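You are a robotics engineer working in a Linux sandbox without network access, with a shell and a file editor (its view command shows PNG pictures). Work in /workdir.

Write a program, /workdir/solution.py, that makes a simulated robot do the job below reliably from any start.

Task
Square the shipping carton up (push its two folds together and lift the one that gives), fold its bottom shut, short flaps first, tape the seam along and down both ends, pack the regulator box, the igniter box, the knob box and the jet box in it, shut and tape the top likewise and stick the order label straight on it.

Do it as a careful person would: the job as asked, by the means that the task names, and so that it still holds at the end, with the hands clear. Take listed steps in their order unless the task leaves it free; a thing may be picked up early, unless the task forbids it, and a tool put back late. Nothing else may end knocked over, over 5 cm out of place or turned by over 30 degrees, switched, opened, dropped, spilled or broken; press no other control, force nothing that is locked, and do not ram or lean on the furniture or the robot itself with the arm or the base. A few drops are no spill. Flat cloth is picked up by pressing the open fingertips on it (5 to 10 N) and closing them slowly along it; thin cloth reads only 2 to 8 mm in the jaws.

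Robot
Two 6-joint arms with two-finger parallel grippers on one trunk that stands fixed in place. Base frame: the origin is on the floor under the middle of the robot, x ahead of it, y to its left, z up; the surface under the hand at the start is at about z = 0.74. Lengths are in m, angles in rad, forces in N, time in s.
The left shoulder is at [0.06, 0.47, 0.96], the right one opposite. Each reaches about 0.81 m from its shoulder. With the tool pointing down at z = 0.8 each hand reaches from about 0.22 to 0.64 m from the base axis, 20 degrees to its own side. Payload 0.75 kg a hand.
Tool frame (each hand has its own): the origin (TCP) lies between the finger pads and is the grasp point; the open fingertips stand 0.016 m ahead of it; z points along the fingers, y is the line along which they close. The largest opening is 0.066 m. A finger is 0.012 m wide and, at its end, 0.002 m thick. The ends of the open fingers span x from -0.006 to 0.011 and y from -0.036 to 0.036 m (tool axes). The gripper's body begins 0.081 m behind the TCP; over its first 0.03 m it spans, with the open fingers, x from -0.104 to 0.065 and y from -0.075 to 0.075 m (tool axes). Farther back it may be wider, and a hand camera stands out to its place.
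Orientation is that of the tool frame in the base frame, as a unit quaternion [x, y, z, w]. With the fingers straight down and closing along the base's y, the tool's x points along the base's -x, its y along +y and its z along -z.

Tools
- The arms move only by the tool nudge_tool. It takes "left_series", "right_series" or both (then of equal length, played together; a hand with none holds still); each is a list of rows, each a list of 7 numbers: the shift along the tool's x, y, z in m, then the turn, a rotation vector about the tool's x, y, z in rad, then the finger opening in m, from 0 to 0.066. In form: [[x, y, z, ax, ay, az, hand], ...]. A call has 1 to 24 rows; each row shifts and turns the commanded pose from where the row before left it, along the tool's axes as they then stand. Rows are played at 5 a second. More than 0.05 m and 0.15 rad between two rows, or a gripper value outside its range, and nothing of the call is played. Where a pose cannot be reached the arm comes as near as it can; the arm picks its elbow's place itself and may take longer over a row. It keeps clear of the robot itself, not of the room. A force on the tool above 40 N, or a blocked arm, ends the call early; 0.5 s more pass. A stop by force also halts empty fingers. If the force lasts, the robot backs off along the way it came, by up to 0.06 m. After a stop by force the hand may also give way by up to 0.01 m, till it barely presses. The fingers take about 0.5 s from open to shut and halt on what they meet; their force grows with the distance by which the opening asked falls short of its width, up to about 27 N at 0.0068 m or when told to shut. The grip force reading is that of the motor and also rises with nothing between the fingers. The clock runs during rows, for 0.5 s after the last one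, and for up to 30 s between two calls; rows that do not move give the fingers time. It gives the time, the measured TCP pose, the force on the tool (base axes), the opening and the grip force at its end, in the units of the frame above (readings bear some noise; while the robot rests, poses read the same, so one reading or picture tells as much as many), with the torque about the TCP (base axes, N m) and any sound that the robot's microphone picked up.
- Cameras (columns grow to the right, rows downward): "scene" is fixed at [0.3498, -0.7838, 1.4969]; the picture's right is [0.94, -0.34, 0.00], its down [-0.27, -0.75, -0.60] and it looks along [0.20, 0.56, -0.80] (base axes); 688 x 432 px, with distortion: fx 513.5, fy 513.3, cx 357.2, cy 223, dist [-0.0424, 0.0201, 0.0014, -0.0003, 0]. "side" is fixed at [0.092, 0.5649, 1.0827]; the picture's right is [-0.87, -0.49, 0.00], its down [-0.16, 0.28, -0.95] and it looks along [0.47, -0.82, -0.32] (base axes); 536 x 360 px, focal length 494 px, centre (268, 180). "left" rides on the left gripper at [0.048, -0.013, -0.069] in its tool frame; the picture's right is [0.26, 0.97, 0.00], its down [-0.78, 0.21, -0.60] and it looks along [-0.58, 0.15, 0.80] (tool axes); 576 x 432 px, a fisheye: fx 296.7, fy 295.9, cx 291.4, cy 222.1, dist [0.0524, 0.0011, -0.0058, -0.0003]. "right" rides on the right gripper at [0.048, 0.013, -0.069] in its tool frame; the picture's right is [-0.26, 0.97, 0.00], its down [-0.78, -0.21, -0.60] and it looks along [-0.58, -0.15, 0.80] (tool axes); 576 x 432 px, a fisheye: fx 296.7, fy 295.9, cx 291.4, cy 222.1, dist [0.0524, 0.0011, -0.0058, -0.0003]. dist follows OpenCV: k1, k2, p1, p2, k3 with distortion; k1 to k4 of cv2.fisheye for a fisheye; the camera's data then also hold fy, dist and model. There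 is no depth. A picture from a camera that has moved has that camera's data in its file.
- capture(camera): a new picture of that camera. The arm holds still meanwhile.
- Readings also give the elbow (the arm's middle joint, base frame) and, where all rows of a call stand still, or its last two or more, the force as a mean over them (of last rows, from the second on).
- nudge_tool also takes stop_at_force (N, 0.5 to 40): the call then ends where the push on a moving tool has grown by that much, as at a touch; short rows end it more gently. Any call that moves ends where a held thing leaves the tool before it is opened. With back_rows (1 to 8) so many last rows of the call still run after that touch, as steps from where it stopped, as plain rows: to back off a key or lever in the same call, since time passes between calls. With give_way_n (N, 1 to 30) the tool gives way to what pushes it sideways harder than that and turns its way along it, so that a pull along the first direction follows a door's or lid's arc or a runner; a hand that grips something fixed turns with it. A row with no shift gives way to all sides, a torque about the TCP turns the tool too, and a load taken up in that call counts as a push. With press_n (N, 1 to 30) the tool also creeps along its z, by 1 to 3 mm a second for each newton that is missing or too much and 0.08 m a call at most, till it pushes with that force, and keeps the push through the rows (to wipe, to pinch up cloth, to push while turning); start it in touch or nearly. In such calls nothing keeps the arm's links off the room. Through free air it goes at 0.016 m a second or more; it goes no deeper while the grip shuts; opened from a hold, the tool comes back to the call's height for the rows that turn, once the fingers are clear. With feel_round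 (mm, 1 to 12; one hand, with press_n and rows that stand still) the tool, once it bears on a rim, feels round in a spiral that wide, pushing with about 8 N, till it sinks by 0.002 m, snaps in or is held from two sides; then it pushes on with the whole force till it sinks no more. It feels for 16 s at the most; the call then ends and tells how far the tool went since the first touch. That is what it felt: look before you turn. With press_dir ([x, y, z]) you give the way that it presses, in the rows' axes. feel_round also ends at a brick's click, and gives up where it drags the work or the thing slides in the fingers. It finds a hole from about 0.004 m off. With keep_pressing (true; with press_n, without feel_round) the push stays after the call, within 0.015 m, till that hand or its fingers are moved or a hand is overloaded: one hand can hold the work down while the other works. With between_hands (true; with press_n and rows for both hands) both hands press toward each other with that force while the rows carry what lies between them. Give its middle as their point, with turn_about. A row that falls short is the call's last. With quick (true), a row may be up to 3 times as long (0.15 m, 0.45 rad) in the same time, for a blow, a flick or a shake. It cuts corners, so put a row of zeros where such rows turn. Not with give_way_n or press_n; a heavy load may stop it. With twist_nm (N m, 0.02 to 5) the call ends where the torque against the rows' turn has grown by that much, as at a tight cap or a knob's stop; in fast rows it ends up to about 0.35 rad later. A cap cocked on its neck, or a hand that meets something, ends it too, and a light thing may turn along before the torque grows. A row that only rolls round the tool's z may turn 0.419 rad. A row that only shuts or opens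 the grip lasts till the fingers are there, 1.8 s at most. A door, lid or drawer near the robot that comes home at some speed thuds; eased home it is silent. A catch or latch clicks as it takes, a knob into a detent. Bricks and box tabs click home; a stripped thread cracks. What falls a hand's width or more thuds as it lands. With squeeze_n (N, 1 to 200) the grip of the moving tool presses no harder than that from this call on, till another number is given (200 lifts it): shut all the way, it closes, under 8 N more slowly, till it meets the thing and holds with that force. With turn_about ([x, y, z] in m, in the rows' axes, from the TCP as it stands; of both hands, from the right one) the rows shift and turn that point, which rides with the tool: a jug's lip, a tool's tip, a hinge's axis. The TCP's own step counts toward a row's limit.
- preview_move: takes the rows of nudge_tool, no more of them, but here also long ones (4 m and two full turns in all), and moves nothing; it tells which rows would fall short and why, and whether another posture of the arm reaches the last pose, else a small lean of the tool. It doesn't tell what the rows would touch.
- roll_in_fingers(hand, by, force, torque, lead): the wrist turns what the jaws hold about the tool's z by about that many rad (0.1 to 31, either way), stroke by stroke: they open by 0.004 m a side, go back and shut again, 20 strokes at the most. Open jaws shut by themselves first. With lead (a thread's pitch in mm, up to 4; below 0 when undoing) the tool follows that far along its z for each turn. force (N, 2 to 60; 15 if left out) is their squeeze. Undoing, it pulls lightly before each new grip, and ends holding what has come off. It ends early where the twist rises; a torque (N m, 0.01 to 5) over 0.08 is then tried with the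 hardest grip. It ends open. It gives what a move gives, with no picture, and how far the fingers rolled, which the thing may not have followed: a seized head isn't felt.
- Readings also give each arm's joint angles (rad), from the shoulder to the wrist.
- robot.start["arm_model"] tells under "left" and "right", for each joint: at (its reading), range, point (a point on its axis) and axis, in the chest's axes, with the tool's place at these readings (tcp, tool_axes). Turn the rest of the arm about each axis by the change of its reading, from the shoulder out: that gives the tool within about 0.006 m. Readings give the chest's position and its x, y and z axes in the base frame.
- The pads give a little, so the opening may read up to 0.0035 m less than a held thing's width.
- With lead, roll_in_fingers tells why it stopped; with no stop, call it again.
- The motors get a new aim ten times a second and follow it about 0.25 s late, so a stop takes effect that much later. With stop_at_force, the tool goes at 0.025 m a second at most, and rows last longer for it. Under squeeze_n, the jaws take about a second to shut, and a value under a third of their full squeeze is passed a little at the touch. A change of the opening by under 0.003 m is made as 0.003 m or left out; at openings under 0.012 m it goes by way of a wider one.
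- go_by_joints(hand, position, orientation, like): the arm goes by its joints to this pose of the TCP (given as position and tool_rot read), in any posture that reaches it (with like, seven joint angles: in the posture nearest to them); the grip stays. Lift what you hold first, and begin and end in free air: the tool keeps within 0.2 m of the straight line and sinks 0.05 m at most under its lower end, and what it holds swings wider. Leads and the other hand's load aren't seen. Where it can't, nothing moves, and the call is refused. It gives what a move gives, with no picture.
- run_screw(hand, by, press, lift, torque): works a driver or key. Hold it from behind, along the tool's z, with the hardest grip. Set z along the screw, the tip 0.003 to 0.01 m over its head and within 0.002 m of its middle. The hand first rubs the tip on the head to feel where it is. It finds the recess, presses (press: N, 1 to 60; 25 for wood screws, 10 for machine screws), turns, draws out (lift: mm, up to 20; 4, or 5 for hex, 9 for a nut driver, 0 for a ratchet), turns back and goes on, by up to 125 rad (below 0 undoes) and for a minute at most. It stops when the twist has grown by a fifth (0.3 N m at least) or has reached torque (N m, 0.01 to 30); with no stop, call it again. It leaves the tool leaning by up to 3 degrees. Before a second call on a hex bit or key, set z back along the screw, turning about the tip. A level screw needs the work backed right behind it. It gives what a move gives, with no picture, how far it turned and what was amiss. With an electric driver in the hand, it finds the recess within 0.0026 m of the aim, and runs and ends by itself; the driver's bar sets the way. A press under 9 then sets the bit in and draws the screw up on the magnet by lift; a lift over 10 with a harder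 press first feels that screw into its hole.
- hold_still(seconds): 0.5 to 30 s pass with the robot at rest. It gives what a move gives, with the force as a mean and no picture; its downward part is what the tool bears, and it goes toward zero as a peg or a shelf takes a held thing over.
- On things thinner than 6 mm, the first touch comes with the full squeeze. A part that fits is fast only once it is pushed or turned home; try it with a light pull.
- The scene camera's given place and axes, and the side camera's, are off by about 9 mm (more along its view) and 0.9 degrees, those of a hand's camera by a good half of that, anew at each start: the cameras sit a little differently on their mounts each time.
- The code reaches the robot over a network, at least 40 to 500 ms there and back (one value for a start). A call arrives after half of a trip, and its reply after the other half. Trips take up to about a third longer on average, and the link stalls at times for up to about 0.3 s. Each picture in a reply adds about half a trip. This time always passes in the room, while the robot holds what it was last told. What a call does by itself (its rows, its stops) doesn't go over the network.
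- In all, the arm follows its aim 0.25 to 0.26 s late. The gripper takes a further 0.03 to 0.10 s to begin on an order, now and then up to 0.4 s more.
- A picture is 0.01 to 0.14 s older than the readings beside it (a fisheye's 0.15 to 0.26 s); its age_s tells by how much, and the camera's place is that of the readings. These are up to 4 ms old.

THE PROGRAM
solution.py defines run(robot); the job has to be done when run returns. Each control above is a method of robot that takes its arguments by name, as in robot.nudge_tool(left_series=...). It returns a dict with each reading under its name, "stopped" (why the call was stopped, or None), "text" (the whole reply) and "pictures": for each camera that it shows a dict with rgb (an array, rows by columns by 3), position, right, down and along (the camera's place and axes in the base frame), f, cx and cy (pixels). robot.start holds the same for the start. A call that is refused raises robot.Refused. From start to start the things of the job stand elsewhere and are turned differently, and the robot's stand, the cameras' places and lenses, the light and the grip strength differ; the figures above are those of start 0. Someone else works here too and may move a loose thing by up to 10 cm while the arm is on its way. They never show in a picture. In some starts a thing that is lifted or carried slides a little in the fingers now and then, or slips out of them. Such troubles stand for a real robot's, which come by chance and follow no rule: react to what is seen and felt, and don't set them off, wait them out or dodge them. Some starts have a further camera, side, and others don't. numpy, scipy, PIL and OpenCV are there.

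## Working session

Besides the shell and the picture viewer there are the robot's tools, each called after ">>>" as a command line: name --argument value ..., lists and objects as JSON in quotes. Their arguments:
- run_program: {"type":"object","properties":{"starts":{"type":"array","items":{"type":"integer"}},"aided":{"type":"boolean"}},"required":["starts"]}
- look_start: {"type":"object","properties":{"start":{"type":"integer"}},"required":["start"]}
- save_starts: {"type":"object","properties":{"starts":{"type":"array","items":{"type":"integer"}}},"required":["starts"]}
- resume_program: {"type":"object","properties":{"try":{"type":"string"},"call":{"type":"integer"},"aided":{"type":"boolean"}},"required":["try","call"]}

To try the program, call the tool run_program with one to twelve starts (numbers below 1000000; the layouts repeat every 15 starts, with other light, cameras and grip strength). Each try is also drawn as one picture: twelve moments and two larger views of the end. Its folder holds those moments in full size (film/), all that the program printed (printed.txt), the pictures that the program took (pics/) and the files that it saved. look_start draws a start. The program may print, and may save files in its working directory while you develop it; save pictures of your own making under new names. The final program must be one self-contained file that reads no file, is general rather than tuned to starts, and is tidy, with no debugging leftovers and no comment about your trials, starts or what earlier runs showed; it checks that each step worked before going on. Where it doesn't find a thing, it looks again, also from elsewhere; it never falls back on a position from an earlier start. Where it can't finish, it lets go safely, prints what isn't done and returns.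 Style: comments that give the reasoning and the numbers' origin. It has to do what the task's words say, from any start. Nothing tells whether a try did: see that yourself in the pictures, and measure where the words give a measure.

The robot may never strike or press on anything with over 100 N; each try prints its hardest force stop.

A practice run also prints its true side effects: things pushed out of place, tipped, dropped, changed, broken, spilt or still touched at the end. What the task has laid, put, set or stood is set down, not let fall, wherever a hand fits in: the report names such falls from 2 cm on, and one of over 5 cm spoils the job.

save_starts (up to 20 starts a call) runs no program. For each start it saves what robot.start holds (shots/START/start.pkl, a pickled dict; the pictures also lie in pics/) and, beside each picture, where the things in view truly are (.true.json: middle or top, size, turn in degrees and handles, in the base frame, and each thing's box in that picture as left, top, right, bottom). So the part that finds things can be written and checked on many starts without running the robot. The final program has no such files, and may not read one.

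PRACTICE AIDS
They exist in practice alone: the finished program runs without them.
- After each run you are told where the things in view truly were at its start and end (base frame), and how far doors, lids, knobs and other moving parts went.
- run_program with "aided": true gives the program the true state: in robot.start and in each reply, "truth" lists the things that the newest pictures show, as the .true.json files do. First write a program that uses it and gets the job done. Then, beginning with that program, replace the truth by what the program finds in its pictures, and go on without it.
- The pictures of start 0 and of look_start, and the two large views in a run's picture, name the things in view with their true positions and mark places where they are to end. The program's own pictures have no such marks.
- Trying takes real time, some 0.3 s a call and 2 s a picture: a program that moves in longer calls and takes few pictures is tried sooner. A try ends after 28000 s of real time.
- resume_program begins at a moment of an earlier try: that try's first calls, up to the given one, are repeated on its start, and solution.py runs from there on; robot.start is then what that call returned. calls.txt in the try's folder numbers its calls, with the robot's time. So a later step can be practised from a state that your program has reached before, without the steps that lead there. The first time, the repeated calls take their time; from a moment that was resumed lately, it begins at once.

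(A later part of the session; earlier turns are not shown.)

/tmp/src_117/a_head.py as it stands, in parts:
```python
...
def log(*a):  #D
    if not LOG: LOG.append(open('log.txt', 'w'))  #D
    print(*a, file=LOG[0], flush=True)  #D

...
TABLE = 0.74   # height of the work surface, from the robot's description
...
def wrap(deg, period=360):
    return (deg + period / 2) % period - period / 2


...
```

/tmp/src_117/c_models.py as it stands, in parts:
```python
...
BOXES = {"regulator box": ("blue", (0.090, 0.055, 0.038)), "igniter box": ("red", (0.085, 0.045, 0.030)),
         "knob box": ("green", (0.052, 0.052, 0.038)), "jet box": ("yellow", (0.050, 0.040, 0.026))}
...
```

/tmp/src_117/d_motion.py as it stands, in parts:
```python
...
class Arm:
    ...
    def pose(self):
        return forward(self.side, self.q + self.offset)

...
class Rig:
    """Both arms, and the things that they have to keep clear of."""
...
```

```bash
cd /workdir; cat src/i_boxes.py; awk '/STEP 10/{p=1} /STEP 14/{p=0} p' /tmp/l.txt | cut -c1-170 | grep -v "^travel"
```

```text
# ---------------------------------------------------------------- the boxes

# Two stacks on the seam's line, clear of the left short flap's swing (which comes within 0.04 of the middle).
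# For each box: its place along the seam, the box below, and whether it lies across the seam.
PACKING = {"regulator box": (-0.065, None, 0), "igniter box": (-0.066, "regulator box", 0),
           "knob box": (0.014, None, 0), "jet box": (0.008, "knob box", 1)}


def box_grip(box, course, tilt, slide=0.0):
    """A grip on a box's upper 20 mm, as a tool pose in the box's own axes.
    The hand leans by 'tilt' toward its bulky side."""
    a = heading(course)
    point = Z * max(box.size[2] - 0.02, 0.01) + a * slide
    return tipped(point, frame(-Z * cos(tilt) - a * sin(tilt), left_of(a), a))


def breadth(box, closing):
    """How far apart the fingers, 12 mm wide, meet a box when they shut along a direction in its axes."""
    side = np.abs(closing[:2]).argmax()
    return (box.size[side] + 0.012 * abs(closing[1 - side])) / abs(closing[side])


def box_grips(box, skews=(0,)):
    """All grips that leave 5 mm of the jaws' opening to spare, the plainest first."""
    tilts, slides = (0, 15, -15, 30, -30, 45, -45, -53), (0, 0.022, -0.022)
    grips = [(abs(tilt) / 60 + abs(slide) * 20 + abs(skew) / 10, box_grip(box, 90 * quarter + skew, tilt, slide))
             for quarter, skew, tilt, slide in product(range(4), skews, tilts, slides)
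             if abs(slide) < box.size[quarter % 2] / 2 - 0.015]
    return [grip for _, grip in sorted(grips, key=lambda g: g[0]) if breadth(box, grip[1][:, 1]) < 0.061]


def holding(grip, pose, z=TABLE):
    """The hand's pose while it holds a box at a pose."""
    return level(pose, z) + turn(Z, pose[2]) @ grip[0], turn(Z, pose[2]) @ grip[1]


def way_to(grip, pose):
    """The hand's way down to a box on the table. It runs along the fingers, and so also under the label."""
    end = holding(grip, pose)
    return [offset(end, Z * 0.015, 0.085), offset(end, Z * 0.015), end]


def usable(arm, way, faces, least=0.008):
    """Whether the open hand can follow a way, with its wrist bent forward, and keeps clear of some faces."""
    return (arm.reaches(through(way, 0.03))
            and all(clearance(hand_balls(pose, OPEN), faces) > least for pose in through(way, 0.025)))


def surroundings(rig, *skip):
    """Faces of all but the table top and the things to skip."""
    return rig.faces(*skip)[1:]


def packing_ways(rig, box, carton):
    """Grips for packing a box, each with the hand's way down into the carton, the roomiest first.
    The jaws shut across the seam, for the hand is narrow enough only that way."""
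    along, below, across = PACKING[box.name]
    z = TABLE + 2 * CARD + ({**rig.things, **rig.packed}[below].size[2] if below else 0)
    found = []
    for half_turn, lean in product((0, 180), range(5, 41, 5)):
        grip = box_grip(box, 90 * across, lean * cos(half_turn))
        end = holding(grip, [*carton.at(along)[:2], carton.pose[2] + half_turn - 90 * across], z)
        # The way begins 25 mm above the tips of the flaps, nearer to the middle of the opening.
        way = [offset(end, level(-0.35 * along * carton.t, 0.955 - z)), offset(end, Z * 0.03), end]
        if rig.left.reaches(way):
            room = min(clearance(hand_balls(pose, OPEN)[:len(BODY)], carton.faces()) for pose in through(way))
            found.append((room, grip, way))
    found.sort(key=lambda entry: -entry[0])
    return [(grip, way) for room, grip, way in found if room > min(0.01, found[0][0] - 0.001)]


def slide_in_hand(rig, arm, grip):
    """How far the held box lies from where the grip should have it, along the pads; None if it does not show there."""
    shot, axes = rig.look(arm), arm.pose[1] @ grip[1].T
    box, middle, along = copy.copy(arm.held), arm.pose[0] - axes @ grip[0], unit(left_of(arm.pose[1][:, 1]))
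    box.z, slides = middle[2], np.arange(-0.024, 0.025, 0.002)
    pairs = [shot.straddle(box, 0.003, np.append((middle + along * s)[:2], bearing(axes[:, 0]))) for s in slides]
    for _ in range(2):
        # The edges that run along the pads fit at any slide, so a small one is preferred.
        scores = np.array([shot.contrast(box, points[None])[0] for points in pairs]) - 5 * np.abs(slides)
        log("   in hand", box.name, round(slides[scores.argmax()] * 1000), scores.max().round(2))  #D
        if scores.max() > 0.12:
            return along * slides[scores.argmax()]
        shot.brighten(0.5)   # The hand's own shadow takes up to 40 % of the light.
    return None


def take_box(rig, arm, box, grip):
    rig.approach(arm, [(0, way_to(grip, box.pose), None)], OPEN)
    confirm(rig, arm, box)
    # The widest box leaves 5 mm on each side. A finger that lands on its top would tip it over as the jaws shut.
    for aside in (0, 0.004, -0.004):
        way = [offset(pose, pose[1][:, 1] * aside) for pose in way_to(grip, box.pose)]
        rig.go({arm: offset(way[1], back=0.018)}, exact=True)
        rig.follow({arm: through([arm.aim] + way[1:], 0.006)})
        if arm.pose[0][2] < way[2][0][2] + 0.008:
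            break
        rig.shift({arm: Z * 0.02})
    else:
        raise Trouble(f"the fingers do not get round the {box.name}")
    closing, ends = grip[1][:, 1], (box.size[0] - box.size[1]) / 2
    rig.grasp(arm, box, box.size[np.abs(closing).argmax()] - 0.006, breadth(box, closing) + 0.004,
              [[*(grip[1].T @ ([x, 0, box.size[2] / 2] - grip[0])), 0.033] for x in (-ends, ends)])
    slide = slide_in_hand(rig, arm, grip)
    if slide is None or np.linalg.norm(slide) > 0.011:   # It may have been moved since the last look.
        raise Trouble(f"the {box.name} sits askew in the fingers")
    # Raised straight up, it passes over no neighbour. From under the label or a flap it leaves along the fingers.
    upward, faces = through([way[2], offset(way[2], Z * 0.1)], 0.012), surroundings(rig, *loose_boxes(rig))
    hindered = any(clearance(hand_balls(pose, arm.gap, arm.load), faces) < 0.004 for pose in upward[2:])
    log("   lift", "slanted" if hindered or not arm.postures(upward, arm.aim_q) else "straight")  #D
    rig.follow({arm: through(way[::-1], 0.012) if hindered or not arm.postures(upward, arm.aim_q) else upward})


def put_box(rig, arm, grip, way):
    """Set the held box down at the end of a way, allowing for how it has slid in the fingers, and withdraw."""
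    rig.approach(arm, [(0, way, None)], 0)
    rig.go({arm: way[0]}, exact=True)
    slide = slide_in_hand(rig, arm, grip)
    if slide is not None and np.linalg.norm(slide) > 0.005:   # Less is within the error of the measurement.
        way = way[:1] + [offset(pose, -slide) for pose in way[1:]]
    rig.go({arm: way[1]}, 0.012, exact=True)
    rig.go({arm: offset(way[2], -Z * 0.002)}, 0.004, [arm])
    rig.state(arm.held.name)  #D
    rig.release(arm, arm.gap + 0.016)
    rig.follow({arm: through(way[::-1], 0.012)})


def bring_box(rig, arm, box, grip, way):
    """Take a box to the end of a way. If that fails with the box in hand, it is put back where it lay."""
    rig.rest(rig.other(arm))
    take_box(rig, arm, box, grip)
    try:
        put_box(rig, arm, grip, way)
    finally:
        if arm.held:
            put_box(rig, arm, grip, way_to(grip, box.pose))


def packable(rig, box, pose, ways, faces, least=0.005):
    """Of the packing ways, one whose grip the left hand can take on a box at a pose: that pose
    (a box looks alike from several sides), the grip and the way. None if there is none."""
    for (grip, way), spin in product(ways, range(0, 360, box.symmetry)):
        if usable(rig.left, way_to(grip, pose + [0, 0, spin]), faces, least):
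            return pose + [0, 0, spin], grip, way
    return None


def new_place(rig, arm, box, near, good, away=0.0):
    """A move (arm, box, grip, pose) to the free spot nearest to 'near' that is good(box, pose)
    and at least 'away' from the present one. None if there is none."""
    faces = surroundings(rig, box)
    # The balls are larger than the fingers, so a box that is hemmed in may still be taken where they just touch.
    # At the end of its reach the hand has to lean straight away from its shoulder, however the box is turned.
    for least, skews in product((0.005, 0.001, -0.003), ((0,), (15, -15, 30, -30))):
        grips = [grip for grip in box_grips(box, skews) if usable(arm, way_to(grip, box.pose), faces, least)]
        if grips:
            break
    xs, ys = np.arange(rig.front + 0.03, 0.63, 0.015), np.arange(-0.03, rig.edge - 0.02, 0.015)
    spots = np.array(list(product(xs, ys, range(0, 180, 30))))
    for pose in sorted(spots, key=lambda p: np.linalg.norm(p[:2] - near[:2])) if grips else ():
        foot = box.rim(pose)[0, :, ::3].reshape(-1, 3)
        on_table = foot[:, 0].min() > rig.front + 0.005 and foot[:, 1].max() < rig.edge - 0.005
        if (on_table and np.linalg.norm((pose - box.pose)[:2]) >= away
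                and clearance(np.pad(foot + Z * 0.01, ((0, 0), (0, 1))), faces) > 0.016 and good(box, pose)):
            for grip, spin in product(grips, range(0, 360, box.symmetry)):
                if usable(arm, way_to(grip, pose + [0, 0, spin]), faces):
                    return arm, box, grip, pose + [0, 0, spin]
    return None


def move_box(rig, arm, box, grip, pose):
    log("park", box.name, arm.side, box.pose, "->", pose)  #D
    bring_box(rig, arm, box, grip, way_to(grip, pose))
    box.pose = pose
    confirm(rig, arm, box)


def loose_boxes(rig):
    return [rig.things[name] for name in PACKING if name in rig.things]


def shove(rig, box, shots):
    """A box that shows its colour but fits no outline has fallen onto something and leans there.
    The shut fingers shove it some 5 cm on, to where there is most room, so that it drops flat."""
    points = grid(np.arange(*BOX_ZONE[:2], 0.005), np.arange(BOX_ZONE[2], rig.edge + 0.02, 0.005), TABLE + 0.03)
    votes = np.mean([sample(shot.colour(box.colour) * shot.lit, shot.pixels(points)) for shot in shots], axis=0)
    votes = cv2.GaussianBlur(votes, (0, 0), 4)
    log("   blob", votes.max().round(2), points.reshape(-1, 3)[votes.argmax()])  #D
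    if votes.max() < 0.12:   # Even the smallest box, with its labels, fills a fifth of such a patch.
        raise Trouble(f"the {box.name} is not to be seen")
    spot, faces, options = points.reshape(-1, 3)[votes.argmax()], surroundings(rig, box), []
    outward = unit(level(spot - SHOULDER["left"]))
    # The fingers come down 2 cm beyond the end of the longest box: low, or just over a box that it may lean on.
    for course, height, lean, roll in product(range(0, 360, 30), (0.015, 0.038, 0.046), (0, 20, 40), range(0, 360, 90)):
        ahead, R = heading(course), frame(outward * sin(lean) - Z * cos(lean), turn(Z, roll) @ outward)
        start, goal = tipped(level(spot - ahead * 0.065, TABLE + height), R), spot + ahead * 0.06
        way = [offset(start, Z * 0.08), start, offset(start, ahead * 0.085)]
        room = min(clearance(np.array([[*goal, 0]]), faces), goal[0] - rig.front, rig.edge - goal[1])
        if all(clearance(hand_balls(pose, 0), faces) > 0.002 for pose in through(way)):
            options.append((5 * height + lean / 200 - 30 * room, way, way))
    way = rig.approach(rig.left, options, 0)
    rig.follow({rig.left: through(way, 0.006)}, [rig.left])
    log("SHOVE", way[1][0], way[2][0])  #D


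def review_boxes(rig):
    """Bring the boxes on the table up to date. One that has slipped may lie on another side.
    Their sides are much alike, so that is believed only if half an outline more (30 points) fits."""
    middle = np.mean([box.centre for box in loose_boxes(rig)], axis=0)
    shots = [rig.view(rig.left, middle + [-0.06, 0.05, 0.33], middle)]
    for box in loose_boxes(rig):
        was = box.pose.copy()
        if locate(shots, box) and np.linalg.norm((box.pose - was)[:2]) < 0.006 and refine(shots, box)[0] > 0.7:
            continue
        guesses, views = [Box(box.name, up) for up in range(3)], list(shots)
        for eye in ([-0.16, -0.02, 0.26], [-0.02, 0.16, 0.26], [0, 0, 0.4]):
            views.append(rig.view(rig.left, box.centre + eye, box.centre))
            merits = [merit(find(views, guess, BOX_ZONE)) - 30 * (guess.size != box.size) for guess in guesses]
            log("   sides", box.name, np.round(merits))  #D
            if max(merits) > 0:
                rig.things[box.name] = guesses[np.argmax(merits)]
                break
        else:
            shove(rig, box, views)
            raise Trouble(f"the {box.name} did not lie flat")


def arrangement(rig, boxes, carton, keep_out):
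    """Moves after which the boxes lie clear of some balls and can be packed in their order.
    Where the table is crowded, the nearest spots may lead to a dead end; then others are drawn by lot."""
    ways = {box: packing_ways(rig, box, carton) for box in boxes}
    start, lots = [box.pose for box in boxes], np.random.default_rng(0)

    def ready(box, pose, margin):
        faces = np.concatenate([surroundings(rig, rig.things["carton"], *boxes[:boxes.index(box) + 1]), carton.solid()])
        return (clearance(keep_out, box.faces(pose)) > margin
                and packable(rig, box, pose, ways[box], faces, 0.005 + margin))

    def safe(box, pose):   # A box is set down up to 5 mm and 3 degrees amiss.
        return all(ready(box, pose + [0, 0, miss], 0.005) for miss in (0, -3, 3))

    def handy(box, pose):
        return usable(rig.left, way_to(box_grip(box, 0, 15), pose), surroundings(rig, box), 0.015)

    def moves(waiting, scatter):
        def near(box):
            return box.pose[:2] + lots.normal(0, scatter, 2)

        for box in waiting:
            yield new_place(rig, rig.left, box, near(box), safe)
        for box in waiting:   # What the left hand can hardly get at, the right one passes over.
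            if not any(handy(box, box.pose + [0, 0, spin]) for spin in range(0, 360, box.symmetry)):
                yield new_place(rig, rig.right, box, box.pose, handy)
        for box in boxes:   # A box that is well placed may still be in another's way.
            if box not in waiting:
                yield new_place(rig, rig.left, box, near(box), safe, 0.06)

    for attempt in range(16):
        # The balls are larger than the fingers, so a box that is a hair too near may stay if nothing better is found.
        plan, margin = [], -0.006 * (attempt >= 4)
        for _ in range(8):
            order = lots.permutation(boxes) if attempt else boxes
            waiting = [box for box in order if not ready(box, box.pose, margin)]
            move = waiting and next(filter(None, moves(waiting, 0.1 * (attempt > 0))), None)
            if not move:
                break
            plan.append(move)
            move[1].pose = move[3]
        for box, pose in zip(boxes, start):
            box.pose = pose
        log("arrangement", attempt, len(plan), len(waiting))  #D
        if not waiting:
            return plan
    raise Trouble("the boxes cannot be laid ready")


def clearing_moves(rig):
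    """Moves for the boxes that lie where the carton (0.15 from middle to corner) or the hands will go."""
    place = squaring_place(rig)
    lean = squaring_lean(rig, place)
    rims = [flat_carton(pose).rim()[..., ::2, :] for pose in np.linspace(rig.things["carton"].pose, place, 4)]
    keep_out = np.vstack([[[*level(centre, TABLE + 0.02), 0.165] for centre in (PIVOT, packing_spot(rig))],
                          np.pad(np.reshape(rims, (-1, 3)), ((0, 0), (0, 1)), constant_values=0.015),
                          hand_balls(stop_pose(place, lean, 30, OPEN), OPEN) + [0, 0, 0, 0.012],
                          hand_balls(stop_pose(place, lean, 52, 0), 0) + [0, 0, 0, 0.012]])
    carton = Carton(True, packing_spot(rig), COURSE, 90, (-22, 0, -22, 0))
    return arrangement(rig, loose_boxes(rig), carton, keep_out)


def make_room(rig):
    for move in clearing_moves(rig):
        move_box(rig, *move)


def has_room(rig):
    review_boxes(rig)
    return not clearing_moves(rig)


def pack(rig, name):
    """Pack a box, by the grip that leaves the hand most room. Boxes that were moved meanwhile are first laid ready."""
    box, carton = rig.things[name], rig.things["carton"]
    for move in arrangement(rig, loose_boxes(rig), carton, np.zeros((1, 4))):
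        move_box(rig, *move)
    ways, faces = packing_ways(rig, box, carton), surroundings(rig, box)
    for least in (0.015, 0.008, 0.002, -0.002):
        how = packable(rig, box, box.pose, ways, faces, least)
        if how:
            box.pose, grip, way = how
            return bring_box(rig, rig.left, box, grip, way)
    raise Trouble(f"the {name} cannot be packed from where it lies")


def packed(rig, name):
    """Whether the box's colour shows inside the carton, on a fifth of the size of its top.
    Its labels take up to two thirds of that, and glare may hide the rest from one side."""
    box, (carton, _) = rig.things[name], examine(rig, rig.things["carton"])
    inside = grid(np.arange(-0.11, 0.11, 0.002), np.arange(-0.075, 0.075, 0.002), 0) @ carton.axes.T + carton.centre
    for eye in ((0.04, 0.01, 0.2), (0.1, -0.02, 0.24)):
        shot = rig.view(rig.left, carton.at(*eye), carton.centre)
        area = (sample(shot.colour(box.colour), shot.pixels(inside)) > 0.5).sum() * 0.002**2
        log("packed", name, round(area / (box.size[0] * box.size[1]), 2))  #D
        if area > 0.2 * box.size[0] * box.size[1]:
            rig.packed[name] = rig.things.pop(name)
            return True
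    review_boxes(rig)
    return False


STEP 10 pack the regulator box
arrangement 0 0 0
839 r [0.365 -0.508 1.193] miss [-1 -3 -3] [1 0 0] F [2 1 -4] g 65.8
844 l [0.29 0.244 0.85] miss [-1 -2 1] [0 0 0] F [2 -5 -2] g 65.8
shot 55 left [1.04 -0.02 2.63 -1.84 0.33 2.19]
 locate regulator box [1 60] [0.354 0.223 -19.422] moved [3.318 2.715 3.047]
848 l [0.334 0.232 0.8] miss [0 1 1] [0 0 0] F [-3 4 3] g 65.8
850 l [0.346 0.227 0.77] miss [2 0 0] [0 0 0] F [-3 4 3] g 65.8
jaws [('l', 54.6)]
shot 56 left [0.92 0.41 2.45 -2.45 0.44 2.8]
 in hand regulator box 2 0.48
 lift straight
857 l [0.342 0.227 0.867] miss [-2 0 -3] [0 0 0] F [0 0 -5] g 54.6
861 l [0.41 -0.056 0.987] miss [1 1 1] [1 0 0] F [-6 9 -4] g 54.6
862 l [0.408 -0.058 0.984] miss [0 -1 -1] [0 0 0] F [6 -11 -2] g 54.6
shot 57 left [1.1 0.57 1.15 -0.44 0.74 0.48]
 in hand regulator box 0 0.59
868 l [0.431 -0.07 0.811] miss [6 2 3] [0 0 0] F [-3 7 2] g 54.6
870 l [0.424 -0.072 0.806] miss [-2 -1 -2] [0 0 0] F [0 1 1] g 54.6
872 l [0.428 -0.073 0.779] miss [3 -1 4] [-1 0 0] F [-3 6 2] g 54.6
jaws [('l', 65.6)]
879 l [0.405 -0.056 0.99] miss [-3 1 5] [0 0 0] F [-1 1 -5] g 65.6
881 l [0.319 0.144 1.025] miss [1 0 -1] [0 0 0] F [5 -6 1] g 65.6
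shot 58 left [0.78 0 1.75 0.24 1.09 -0.42]
886 r [0.32 -0.217 1.024] miss [0 0 -1] [-1 -1 0] F [1 0 3] g 65.8
shot 59 right [0.53 -0.13 1.9 0.49 1.18 -0.49]
 locate carton [0.81 247] [0.384 -0.036 139.693 92.908 -25.418 2.453 -23.167 -0.156] moved [-0.025 -0.224 0.042]
 scores [188]
 flaps [93 -25 2 -23 0]
891 l [0.349 0.024 0.992] miss [1 -1 -1] [0 0 0] F [-7 12 -4] g 65.6
shot 60 left [1 0.65 0.83 -0.04 1.61 -0.09]
packed regulator box 0.65
SAVED 10 121_start1034 call 368
STEP 11 pack the igniter box
arrangement 0 0 0
897 r [0.365 -0.506 1.196] miss [0 -1 -1] [1 1 0] F [1 0 -4] g 65.8
901 l [0.405 0.307 0.846] miss [-2 -2 -2] [-1 1 0] F [1 -1 2] g 65.6
shot 61 left [0.26 0.17 2.32 1.02 0.44 -1.82]
 locate igniter box [0.98 57] [0.439 0.257 300.957] moved [2.41 -2.441 0.093]
904 l [0.428 0.273 0.79] miss [-1 0 -3] [0 0 0] F [-5 2 4] g 65.6
906 l [0.429 0.275 0.793] miss [0 1 0] [0 0 0] F [3 -2 -5] g 65.6
908 l [0.435 0.264 0.764] miss [1 -1 1] [0 -1 0] F [-4 2 3] g 65.6
jaws [('l', 44.1)]
shot 62 left [0.37 0.5 2.18 1.54 0.33 -2.28]
 in hand igniter box -4 0.15
 lift straight
915 l [0.433 0.267 0.862] miss [-1 2 -1] [0 0 0] F [0 1 -5] g 44.1
919 l [0.41 -0.057 0.979] miss [0 1 1] [0 -1 0] F [-5 10 -3] g 44.1
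920 l [0.41 -0.058 0.978] miss [0 0 0] [0 0 0] F [-6 10 -2] g 44.1
shot 63 left [1.09 0.63 1.03 -0.36 0.88 0.41]
 in hand igniter box -6 0.16
925 l [0.423 -0.07 0.837] miss [1 -1 -1] [0 1 0] F [-5 9 2] g 44.1
928 l [0.426 -0.074 0.812] miss [3 -5 6] [-1 0 0] F [1 -2 2] g 44.1
jaws [('l', 60.1)]
934 l [0.409 -0.06 0.986] miss [-1 -2 7] [-1 -1 -1] F [-1 1 -4] g 60.1
936 l [0.32 0.143 1.027] miss [1 -1 1] [0 0 0] F [4 -6 2] g 66.0
shot 64 left [0.79 0 1.75 0.24 1.09 -0.42]
942 r [0.32 -0.217 1.021] miss [0 0 -4] [-1 -1 0] F [1 0 4] g 65.8
shot 65 right [0.53 -0.13 1.9 0.49 1.18 -0.49]
 locate carton [0.8 259] [0.384 -0.036 139.603 92.973 -25.366 2.297 -23.248 -0.111] moved [0.23 0.173 -0.088]
 scores [195]
 flaps [93 -26 2 -23 0]
947 l [0.348 0.025 0.991] miss [-1 -1 -2] [0 0 0] F [-7 10 -3] g 66.0
shot 66 left [1 0.65 0.83 -0.04 1.62 -0.09]
packed igniter box 0.68
SAVED 11 121_start1034 call 396
STEP 12 pack the knob box
arrangement 0 0 0
952 r [0.368 -0.509 1.194] miss [2 -4 -3] [1 1 0] F [2 0 -4] g 65.8
956 l [0.505 0.277 0.868] miss [-2 -3 -2] [-1 0 0] F [1 -1 3] g 66.0
shot 67 left [0.37 0.44 1.65 0.12 0.84 -0.9]
 locate knob box [1 56] [0.52 0.256 299.42] moved [0.467 -0.667 0.72]
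959 l [0.517 0.264 0.806] miss [1 0 0] [0 1 0] F [-7 3 2] g 66.0
962 l [0.523 0.258 0.777] miss [4 -1 3] [0 -1 0] F [-1 1 3] g 66.0
jaws [('l', 50.6)]
shot 68 left [0.41 0.66 1.6 0.13 0.64 -0.9]
 in hand knob box 4 0.8
 lift straight
968 l [0.517 0.262 0.869] miss [-1 2 -4] [0 1 0] F [-2 1 -5] g 50.6
972 l [0.375 -0.028 0.989] miss [1 0 1] [1 -1 0] F [-7 13 -4] g 50.5
974 l [0.375 -0.028 0.987] miss [0 0 -2] [0 0 1] F [6 -13 2] g 50.5
shot 69 left [1.08 0.71 0.77 -0.2 1.39 0.32]
 in hand knob box 4 0.52
979 l [0.372 -0.03 0.827] miss [1 -6 17] [-1 -1 0] F [-1 -2 16] g 50.5
981 l [0.372 -0.03 0.825] miss [2 -6 15] [-2 -1 0] F [-2 -2 23] g 50.6
984 l [0.371 -0.024 0.782] miss [1 1 3] [0 0 0] F [-5 2 24] g 50.5
jaws [('l', 66.0)]
990 l [0.376 -0.023 0.96] miss [2 4 -29] [3 2 0] F [-7 12 -4] g 66.0
993 l [0.322 0.142 1.01] miss [3 -2 -16] [2 1 0] F [5 -6 2] g 66.0
shot 70 left [0.79 0.04 1.74 0.22 1.09 -0.41]
998 r [0.323 -0.218 1.024] miss [2 -1 -2] [-1 0 0] F [1 0 2] g 65.8
shot 71 right [0.52 -0.12 1.88 0.49 1.19 -0.5]
 locate carton [0.84 274] [0.391 -0.042 139.139 92.982 -26.914 1.039 -23.258 -0.058] moved [6.321 -5.781 -0.469]
 scores [221]
 flaps [93 -27 1 -23 0]
1004 l [0.353 0.02 0.992] miss [-2 1 -1] [0 0 0] F [-7 11 -4] g 66.0
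shot 72 left [1 0.69 0.76 -0.03 1.65 -0.09]
packed knob box 0.55
SAVED 12 121_start1034 call 424
STEP 13 pack the jet box
arrangement 0 0 0
1009 r [0.363 -0.507 1.193] miss [-3 -2 -4] [1 0 0] F [2 0 -5] g 65.8
1012 l [0.458 0.187 0.859] miss [1 -3 -3] [0 0 0] F [7 -5 -3] g 66.0
shot 73 left [0.61 0.44 1.67 0.05 0.77 -0.6]
 locate jet box [1 54] [0.472 0.166 209.987] moved [1.125 -1.33 -0.242]
1016 l [0.465 0.173 0.798] miss [-2 -1 1] [0 0 0] F [-4 4 1] g 66.0
1017 l [0.467 0.175 0.798] miss [0 1 0] [0 0 0] F [-4 3 1] g 66.0
1020 l [0.47 0.169 0.766] miss [0 -1 1] [0 0 0] F [-5 4 2] g 66.0
jaws [('l', 49.0)]
shot 74 left [0.63 0.68 1.61 0.08 0.58 -0.64]
 in hand jet box 0 0.89
 lift straight
1026 l [0.468 0.171 0.863] miss [-2 1 -2] [0 0 0] F [-1 0 -4] g 49.0
1031 l [0.384 -0.035 0.981] miss [0 1 1] [0 -1 0] F [-7 13 -3] g 49.0
1032 l [0.385 -0.036 0.981] miss [1 0 1] [0 0 0] F [-8 13 -5] g 49.0
shot 75 left [1.06 0.78 0.65 -0.2 1.42 0.29]
 in hand jet box 4 0.47
1037 l [0.381 -0.035 0.841] miss [0 -1 0] [0 0 0] F [1 -3 2] g 49.0
1040 l [0.383 -0.037 0.817] miss [2 -3 9] [-1 0 0] F [-2 1 8] g 49.0
jaws [('l', 65.0)]
1046 l [0.387 -0.037 0.981] miss [4 -1 0] [0 0 0] F [-8 12 -5] g 65.0
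1049 l [0.326 0.138 1.015] miss [1 1 -11] [2 1 0] F [5 -5 2] g 65.0
shot 76 left [0.79 0.05 1.71 0.22 1.11 -0.41]
1054 r [0.328 -0.225 1.022] miss [2 -2 -4] [-1 0 0] F [2 0 4] g 65.8
shot 77 right [0.49 -0.11 1.89 0.52 1.2 -0.52]
 locate carton [0.84 274] [0.395 -0.045 139.037 92.996 -26.204 1.06 -23.283 -0.283] moved [3.76 -3.013 -0.09]
 scores [221]
 flaps [93 -26 1 -23 0]
1059 l [0.36 0.016 0.993] miss [1 0 0] [0 0 0] F [-7 12 -5] g 65.0
shot 78 left [1 0.72 0.7 -0.04 1.67 -0.09]
packed jet box 0.55
SAVED 13 121_start1034 call 452
```

```bash
cd /workdir; cat > /tmp/inb.py <<'E'
_state3 = Rig.state
def inside(s, tag=''):
    T = s.truth
    if 'carton' not in T: return
    ca = s.things['carton']
    for k in BOXES:
        v = s.now.get(k)
        if v:
            d = np.array(v['centre']) - ca.centre
            if abs(d @ ca.t) < 0.14 and abs(d @ ca.v) < 0.1: log('      in', tag, k, (np.array([d @ ca.t, d @ ca.v, v['centre'][2] - TABLE]) * 1000).round(), 'yaw', round(wrap(v['yaw'] + 90 - ca.pose[2], 180)), 'tilt', v['tilt'])
_report = Rig.report
def report3(s, chains, r):
    _report(s, chains, r)
    if s.left.pose[0][2] < 0.99: inside(s)
Rig.report = report3
_keep = Rig.keep
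def keep3(s, a, p):
    _keep(s, a, p); inside(s, 'shot')
Rig.keep = keep3
E
dev/cfg "('121',10)" 15 dev/all.py /tmp/inb.py; echo ok
```

```text
ok
```

>>> resume_program --try "121_start1034" --call 368 --aided true

```text
start 1034: the program ran to its end; ended at 1169 s after 131 calls; force stops 0; side effects: none; picture: runs/123_start1034/film.png
truly, at the start (base frame, m): shipping carton middle [0.428, -0.145, 0.742], turned -71.0 degrees; regulator box middle [0.356, 0.224, 0.759], turned 67.0 degrees; shipping carton inside top [0.386, -0.159, 0.828], turned -71.0 degrees; igniter box middle [0.318, 0.096, 0.755], turned 166.0 degrees; knob box middle [0.45, 0.053, 0.759], turned -161.0 degrees; jet box middle [0.475, 0.161, 0.753], turned -37.0 degrees; order label middle [0.576, 0.143, 0.815], turned -98.0 degrees; shipping carton front bottom flap middle [0.339, -0.175, 0.742], turned to 0.0 degrees (shut 90.0, open 0.0); shipping carton left bottom flap middle [0.331, -0.14, 0.749], turned to 0.0 degrees (shut 90.0, open 0.0); shipping carton left wall middle [0.417, -0.112, 0.749], turned to 2.0 degrees (shut 90.0, open 0.0); shipping carton back bottom flap middle [0.394, -0.336, 0.752], turned to 0.0 degrees (shut 90.0, open 0.0); shipping carton back wall middle [0.483, -0.306, 0.752], turned to 178.0 degrees (shut 90.0, open 0.0); shipping carton right bottom flap middle [0.409, -0.368, 0.745], turned to -0.0 degrees (shut 90.0, open 0.0); shipping carton left top flap middle [0.502, -0.083, 0.749], turned to 0.0 degrees (shut 90.0, open 0.0); shipping carton front top flap middle [0.517, -0.115, 0.742], turned to 0.0 degrees (shut 90.0, open 0.0); shipping carton back top flap middle [0.571, -0.275, 0.752], turned to 0.0 degrees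 (shut 90.0, open 0.0)
truly, at the end (base frame, m): shipping carton middle [0.448, -0.01, 0.792], turned -38.0 degrees; regulator box middle [0.451, -0.122, 0.766], turned 52.0 degrees; shipping carton inside top [0.395, -0.079, 0.748], turned -38.0 degrees; igniter box middle [0.389, -0.072, 0.782], turned -128.0 degrees; knob box middle [0.33, -0.024, 0.777], turned 54.0 degrees; jet box middle [0.363, -0.052, 0.795], turned -36.0 degrees; order label middle [0.576, 0.143, 0.815], turned -98.0 degrees; rack post middle [0.489, 0.493, 0.806], turned -90.0 degrees; rack post middle [0.489, 0.443, 0.806], turned -90.0 degrees
truly, parts that move: shipping carton front bottom flap turns from 90 (shut) to 0 (open) degrees: 0 at the start, -2.3 to 90.4 on the way, 90 at the end; shipping carton left bottom flap turns from 90 (shut) to 0 (open) degrees: 0 at the start, 0 to 156.9 on the way, 89.7 at the end; shipping carton left wall turns from 90 (shut) to 0 (open) degrees: 2 at the start, 2 to 135 on the way, 87.7 at the end; shipping carton back bottom flap turns from 90 (shut) to 0 (open) degrees: 0 at the start, -2.6 to 90.4 on the way, 90 at the end; shipping carton back wall turns from 90 (shut) to 0 (open) degrees: 178 at the start, 45 to 178 on the way, 92.3 at the end; shipping carton right bottom flap turns from 90 (shut) to 0 (open) degrees: -0 at the start, -0 to 158.1 on the way, 89.7 at the end; shipping carton left top flap turns from 90 (shut) to 0 (open) degrees: 0 at the start, -2 to 106.7 on the way, 63.6 at the end; shipping carton front top flap turns from 90 (shut) to 0 (open) degrees: 0 at the start, -56.3 to 1.4 on the way, -27 at the end
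```

```bash
cd /workdir; RUN=123_start1034 dev/lg | grep -v "^travel\|locate\|scores\|flaps \[" | cut -c1-220 | awk '/STEP 14/{exit} 1' | awk '!seen[$0]++' | head -130
```

```text
STEP 11 pack the igniter box
arrangement 0 0 0
898 r [0.366 -0.506 1.197] miss [0 -1 0] [1 0 0] F [1 0 -3] g 65.8
902 l [0.405 0.306 0.846] miss [-2 -3 -1] [-1 1 0] F [2 0 2] g 65.6
 in regulator box [-64 8 26] yaw -1 tilt 0
shot 61 left [0.25 0.17 2.32 1.01 0.45 -1.81]
 in shot regulator box [-64 8 26] yaw -1 tilt 0
 ~ 905 igniter box [-24 44 0] 0
905 l [0.429 0.275 0.789] miss [0 1 -4] [0 0 0] F [-4 2 4] g 65.6
906 l [0.428 0.273 0.794] miss [-1 -1 1] [0 0 0] F [-1 0 -3] g 65.6
909 l [0.436 0.265 0.763] miss [2 0 0] [0 0 0] F [-4 2 3] g 65.6
jaws [('l', 44.1)]
shot 62 left [0.37 0.5 2.17 1.49 0.33 -2.24]
 in hand igniter box -10 0.13
 lift straight
 ~ 916 igniter box [-5 0 99] -1
916 l [0.431 0.264 0.862] miss [-3 0 -1] [0 0 0] F [0 0 -4] g 44.1
 ~ 920 igniter box [-31 -330 117] 19
920 l [0.412 -0.056 0.979] miss [2 2 1] [1 -1 0] F [-5 10 -2] g 44.1
 in igniter box [9 9 231] yaw -1 tilt 1
 ~ 921 igniter box [-1 -4 0] 0
921 l [0.409 -0.06 0.979] miss [0 -2 1] [0 0 -1] F [-6 10 -2] g 44.1
 in igniter box [8 6 231] yaw -1 tilt 1
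922 l [0.411 -0.058 0.977] miss [1 0 -1] [0 0 0] F [1 -2 2] g 44.1
 in igniter box [8 8 229] yaw -1 tilt 0
shot 63 left [1.09 0.63 1.03 -0.37 0.88 0.42]
 in shot igniter box [8 8 228] yaw -1 tilt 0
 ~ 927 igniter box [10 -8 -139] 1
927 l [0.421 -0.066 0.837] miss [1 1 -2] [0 1 1] F [0 -2 1] g 44.1
 in igniter box [-5 8 89] yaw 0 tilt 1
 ~ 928 igniter box [-4 -1 1] -1
928 l [0.416 -0.067 0.838] miss [-4 -1 -1] [0 0 -1] F [5 -10 -3] g 44.1
 in igniter box [-2 5 90] yaw -1 tilt 1
 ~ 931 igniter box [5 3 -30] 0
931 l [0.422 -0.064 0.808] miss [2 2 2] [0 0 0] F [-7 9 7] g 44.1
 in igniter box [-4 10 60] yaw -1 tilt 0
 >> igniter box [0.444, 0.035, 0.792] -40.0 90 bbf=90 btf=-25 fbf=90 ftf=-27 lbf=90 rbf=90 rw=88 ([0.394, -0.031, 0.8], -131.0, 0)
 ~ 933 igniter box [-6 5 -16] 0
jaws [('l', 60.1)]
937 l [0.412 -0.057 0.979] miss [2 2 1] [0 0 0] F [-1 2 -4] g 60.1
 in regulator box [-65 7 26] yaw -1 tilt 0
 in igniter box [4 10 44] yaw -1 tilt 44
940 l [0.318 0.144 1.024] miss [-1 0 -2] [0 0 1] F [5 -5 1] g 66.0
shot 64 left [0.79 0 1.76 0.24 1.08 -0.42]
 in shot regulator box [-65 7 26] yaw -1 tilt 0
 in shot igniter box [4 10 44] yaw -1 tilt 44
945 r [0.321 -0.219 1.022] miss [0 -1 -3] [-1 0 0] F [1 0 3] g 65.8
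shot 65 right [0.53 -0.13 1.9 0.5 1.18 -0.5]
 >> truth [0.444, 0.035, 0.792] -40.0 90 bbf=90 btf=-25 ftf=-27 lbf=90 lw=88 rw=88
950 l [0.349 0.024 0.991] miss [0 -2 -1] [0 0 0] F [-7 10 -4] g 66.0
shot 66 left [1 0.66 0.82 -0.04 1.62 -0.1]
packed igniter box 0.51
SAVED 11 123_start1034 call 398
STEP 12 pack the knob box
955 r [0.368 -0.504 1.192] miss [2 1 -5] [1 0 0] F [1 1 -4] g 65.8
958 l [0.505 0.278 0.869] miss [-2 -1 -2] [-1 0 0] F [2 -1 4] g 66.0
shot 67 left [0.37 0.44 1.65 0.13 0.84 -0.9]
962 l [0.518 0.263 0.806] miss [1 0 0] [0 0 0] F [-8 4 0] g 66.0
964 l [0.518 0.26 0.774] miss [-1 0 0] [0 0 0] F [2 0 3] g 66.0
jaws [('l', 50.5)]
shot 68 left [0.4 0.66 1.62 0.14 0.64 -0.9]
 in hand knob box -2 0.92
 ~ 971 knob box [-2 -1 95] 0
971 l [0.515 0.259 0.869] miss [-3 0 -5] [0 1 0] F [0 1 -4] g 50.5
 ~ 975 knob box [-138 -286 122] 20
975 l [0.375 -0.028 0.99] miss [1 -1 2] [1 -1 0] F [-7 13 -5] g 50.5
976 l [0.375 -0.028 0.987] miss [1 0 -1] [0 0 0] F [8 -13 2] g 50.5
 in knob box [7 7 233] yaw 0 tilt 1
shot 69 left [1.07 0.7 0.77 -0.2 1.38 0.32]
 in shot knob box [7 7 233] yaw 0 tilt 1
 in hand knob box 0 0.5
 ~ 982 carton [11 -10 0] 0; regulator box [8 -8 4] 0; knob box [-2 1 -157] 0
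982 l [0.373 -0.027 0.826] miss [2 -3 15] [-1 -1 0] F [-3 3 13] g 50.5
 in regulator box [-76 6 30] yaw -1 tilt 10
 in igniter box [2 9 41] yaw -1 tilt 29
 in knob box [9 6 76] yaw 0 tilt 29
983 l [0.373 -0.028 0.826] miss [3 -4 15] [-1 -1 0] F [-9 15 21] g 50.5
 in regulator box [-78 5 30] yaw -1 tilt 10
 in igniter box [2 8 41] yaw -1 tilt 29
 in knob box [9 6 75] yaw -1 tilt 29
 ~ 987 regulator box [4 -4 -4] 0; knob box [-8 8 -8] 0
987 l [0.371 -0.026 0.782] miss [1 -2 3] [0 0 0] F [-2 3 23] g 47.1
 in regulator box [-83 5 26] yaw -1 tilt 0
 in igniter box [-2 7 41] yaw 0 tilt 30
 in knob box [20 6 67] yaw -1 tilt 30
 >> knob box [0.456, 0.024, 0.792] -40.0 90 bbf=90 btf=-25 fbf=90 ftf=-27 lbf=90 ltf=-2 lw=88 rbf=90 ([0.373, -0.018, 0.807], 49.0, 30)
 ~ 988 knob box [-38 35 -29] 4
jaws [('l', 62.9)]
993 l [0.376 -0.027 0.958] miss [2 0 -30] [2 2 0] F [-6 14 -3] g 63.1
 in regulator box [-77 5 26] yaw -1 tilt 0
 in igniter box [4 7 41] yaw -1 tilt 30
 in knob box [75 10 38] yaw 2 tilt 37
996 l [0.318 0.142 1.011] miss [-1 -2 -15] [2 1 0] F [5 -6 1] g 66.0
shot 70 left [0.8 0.04 1.75 0.22 1.1 -0.41]
 in shot regulator box [-77 5 26] yaw -1 tilt 0
 in shot igniter box [4 7 41] yaw -1 tilt 30
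 in shot knob box [75 10 38] yaw 2 tilt 37
1001 r [0.321 -0.219 1.025] miss [1 -2 0] [-1 -1 0] F [1 0 3] g 65.8
shot 71 right [0.52 -0.13 1.9 0.5 1.19 -0.5]
 >> truth [0.451, 0.028, 0.792] -40.0 90 bbf=90 btf=-25 ftf=-27 lbf=90 lw=88 rw=88
1006 l [0.354 0.017 0.99] miss [-1 -1 -3] [0 0 0] F [-6 11 -3] g 66.0
 in regulator box [-68 6 26] yaw 0 tilt 0
 in igniter box [14 8 41] yaw 0 tilt 30
 in knob box [84 10 38] yaw 3 tilt 37
shot 72 left [1 0.7 0.75 -0.04 1.65 -0.09]
 in shot regulator box [-68 6 26] yaw 0 tilt 0
 in shot igniter box [14 8 41] yaw 0 tilt 30
 in shot knob box [84 10 38] yaw 3 tilt 37
packed knob box 0.25
SAVED 12 123_start1034 call 426
STEP 13 pack the jet box
1011 r [0.365 -0.508 1.194] miss [0 -3 -3] [1 1 0] F [0 0 -5] g 65.8
1015 l [0.457 0.187 0.861] miss [-1 -2 -2] [0 0 0] F [6 -5 -2] g 66.0
shot 73 left [0.61 0.44 1.67 0.06 0.78 -0.61]
1019 l [0.467 0.174 0.799] miss [-1 0 1] [0 0 0] F [-5 4 2] g 66.0
1021 l [0.472 0.17 0.766] miss [2 1 0] [0 0 0] F [-5 4 2] g 66.0
jaws [('l', 49.0)]
shot 74 left [0.62 0.68 1.62 0.09 0.58 -0.65]
 in hand jet box 0 0.83
 ~ 1028 jet box [-5 2 97] 0
1028 l [0.467 0.17 0.863] miss [-2 0 -2] [0 0 0] F [-2 0 -5] g 49.0
 ~ 1032 jet box [-77 -207 119] 20
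1032 l [0.389 -0.037 0.982] miss [5 -1 2] [0 -1 0] F [-7 14 -4] g 49.0
 in jet box [1 9 229] yaw -89 tilt 1
 ~ 1033 jet box [-5 2 -3] 0
1033 l [0.384 -0.035 0.979] miss [1 1 -1] [0 0 0] F [8 -14 2] g 49.0
 in jet box [6 8 226] yaw -89 tilt 1
1035 l [0.381 -0.036 0.98] miss [-2 0 -1] [0 0 0] F [-7 12 -4] g 49.0
 in jet box [7 6 226] yaw -89 tilt 1
shot 75 left [1.07 0.78 0.66 -0.2 1.43 0.3]
```

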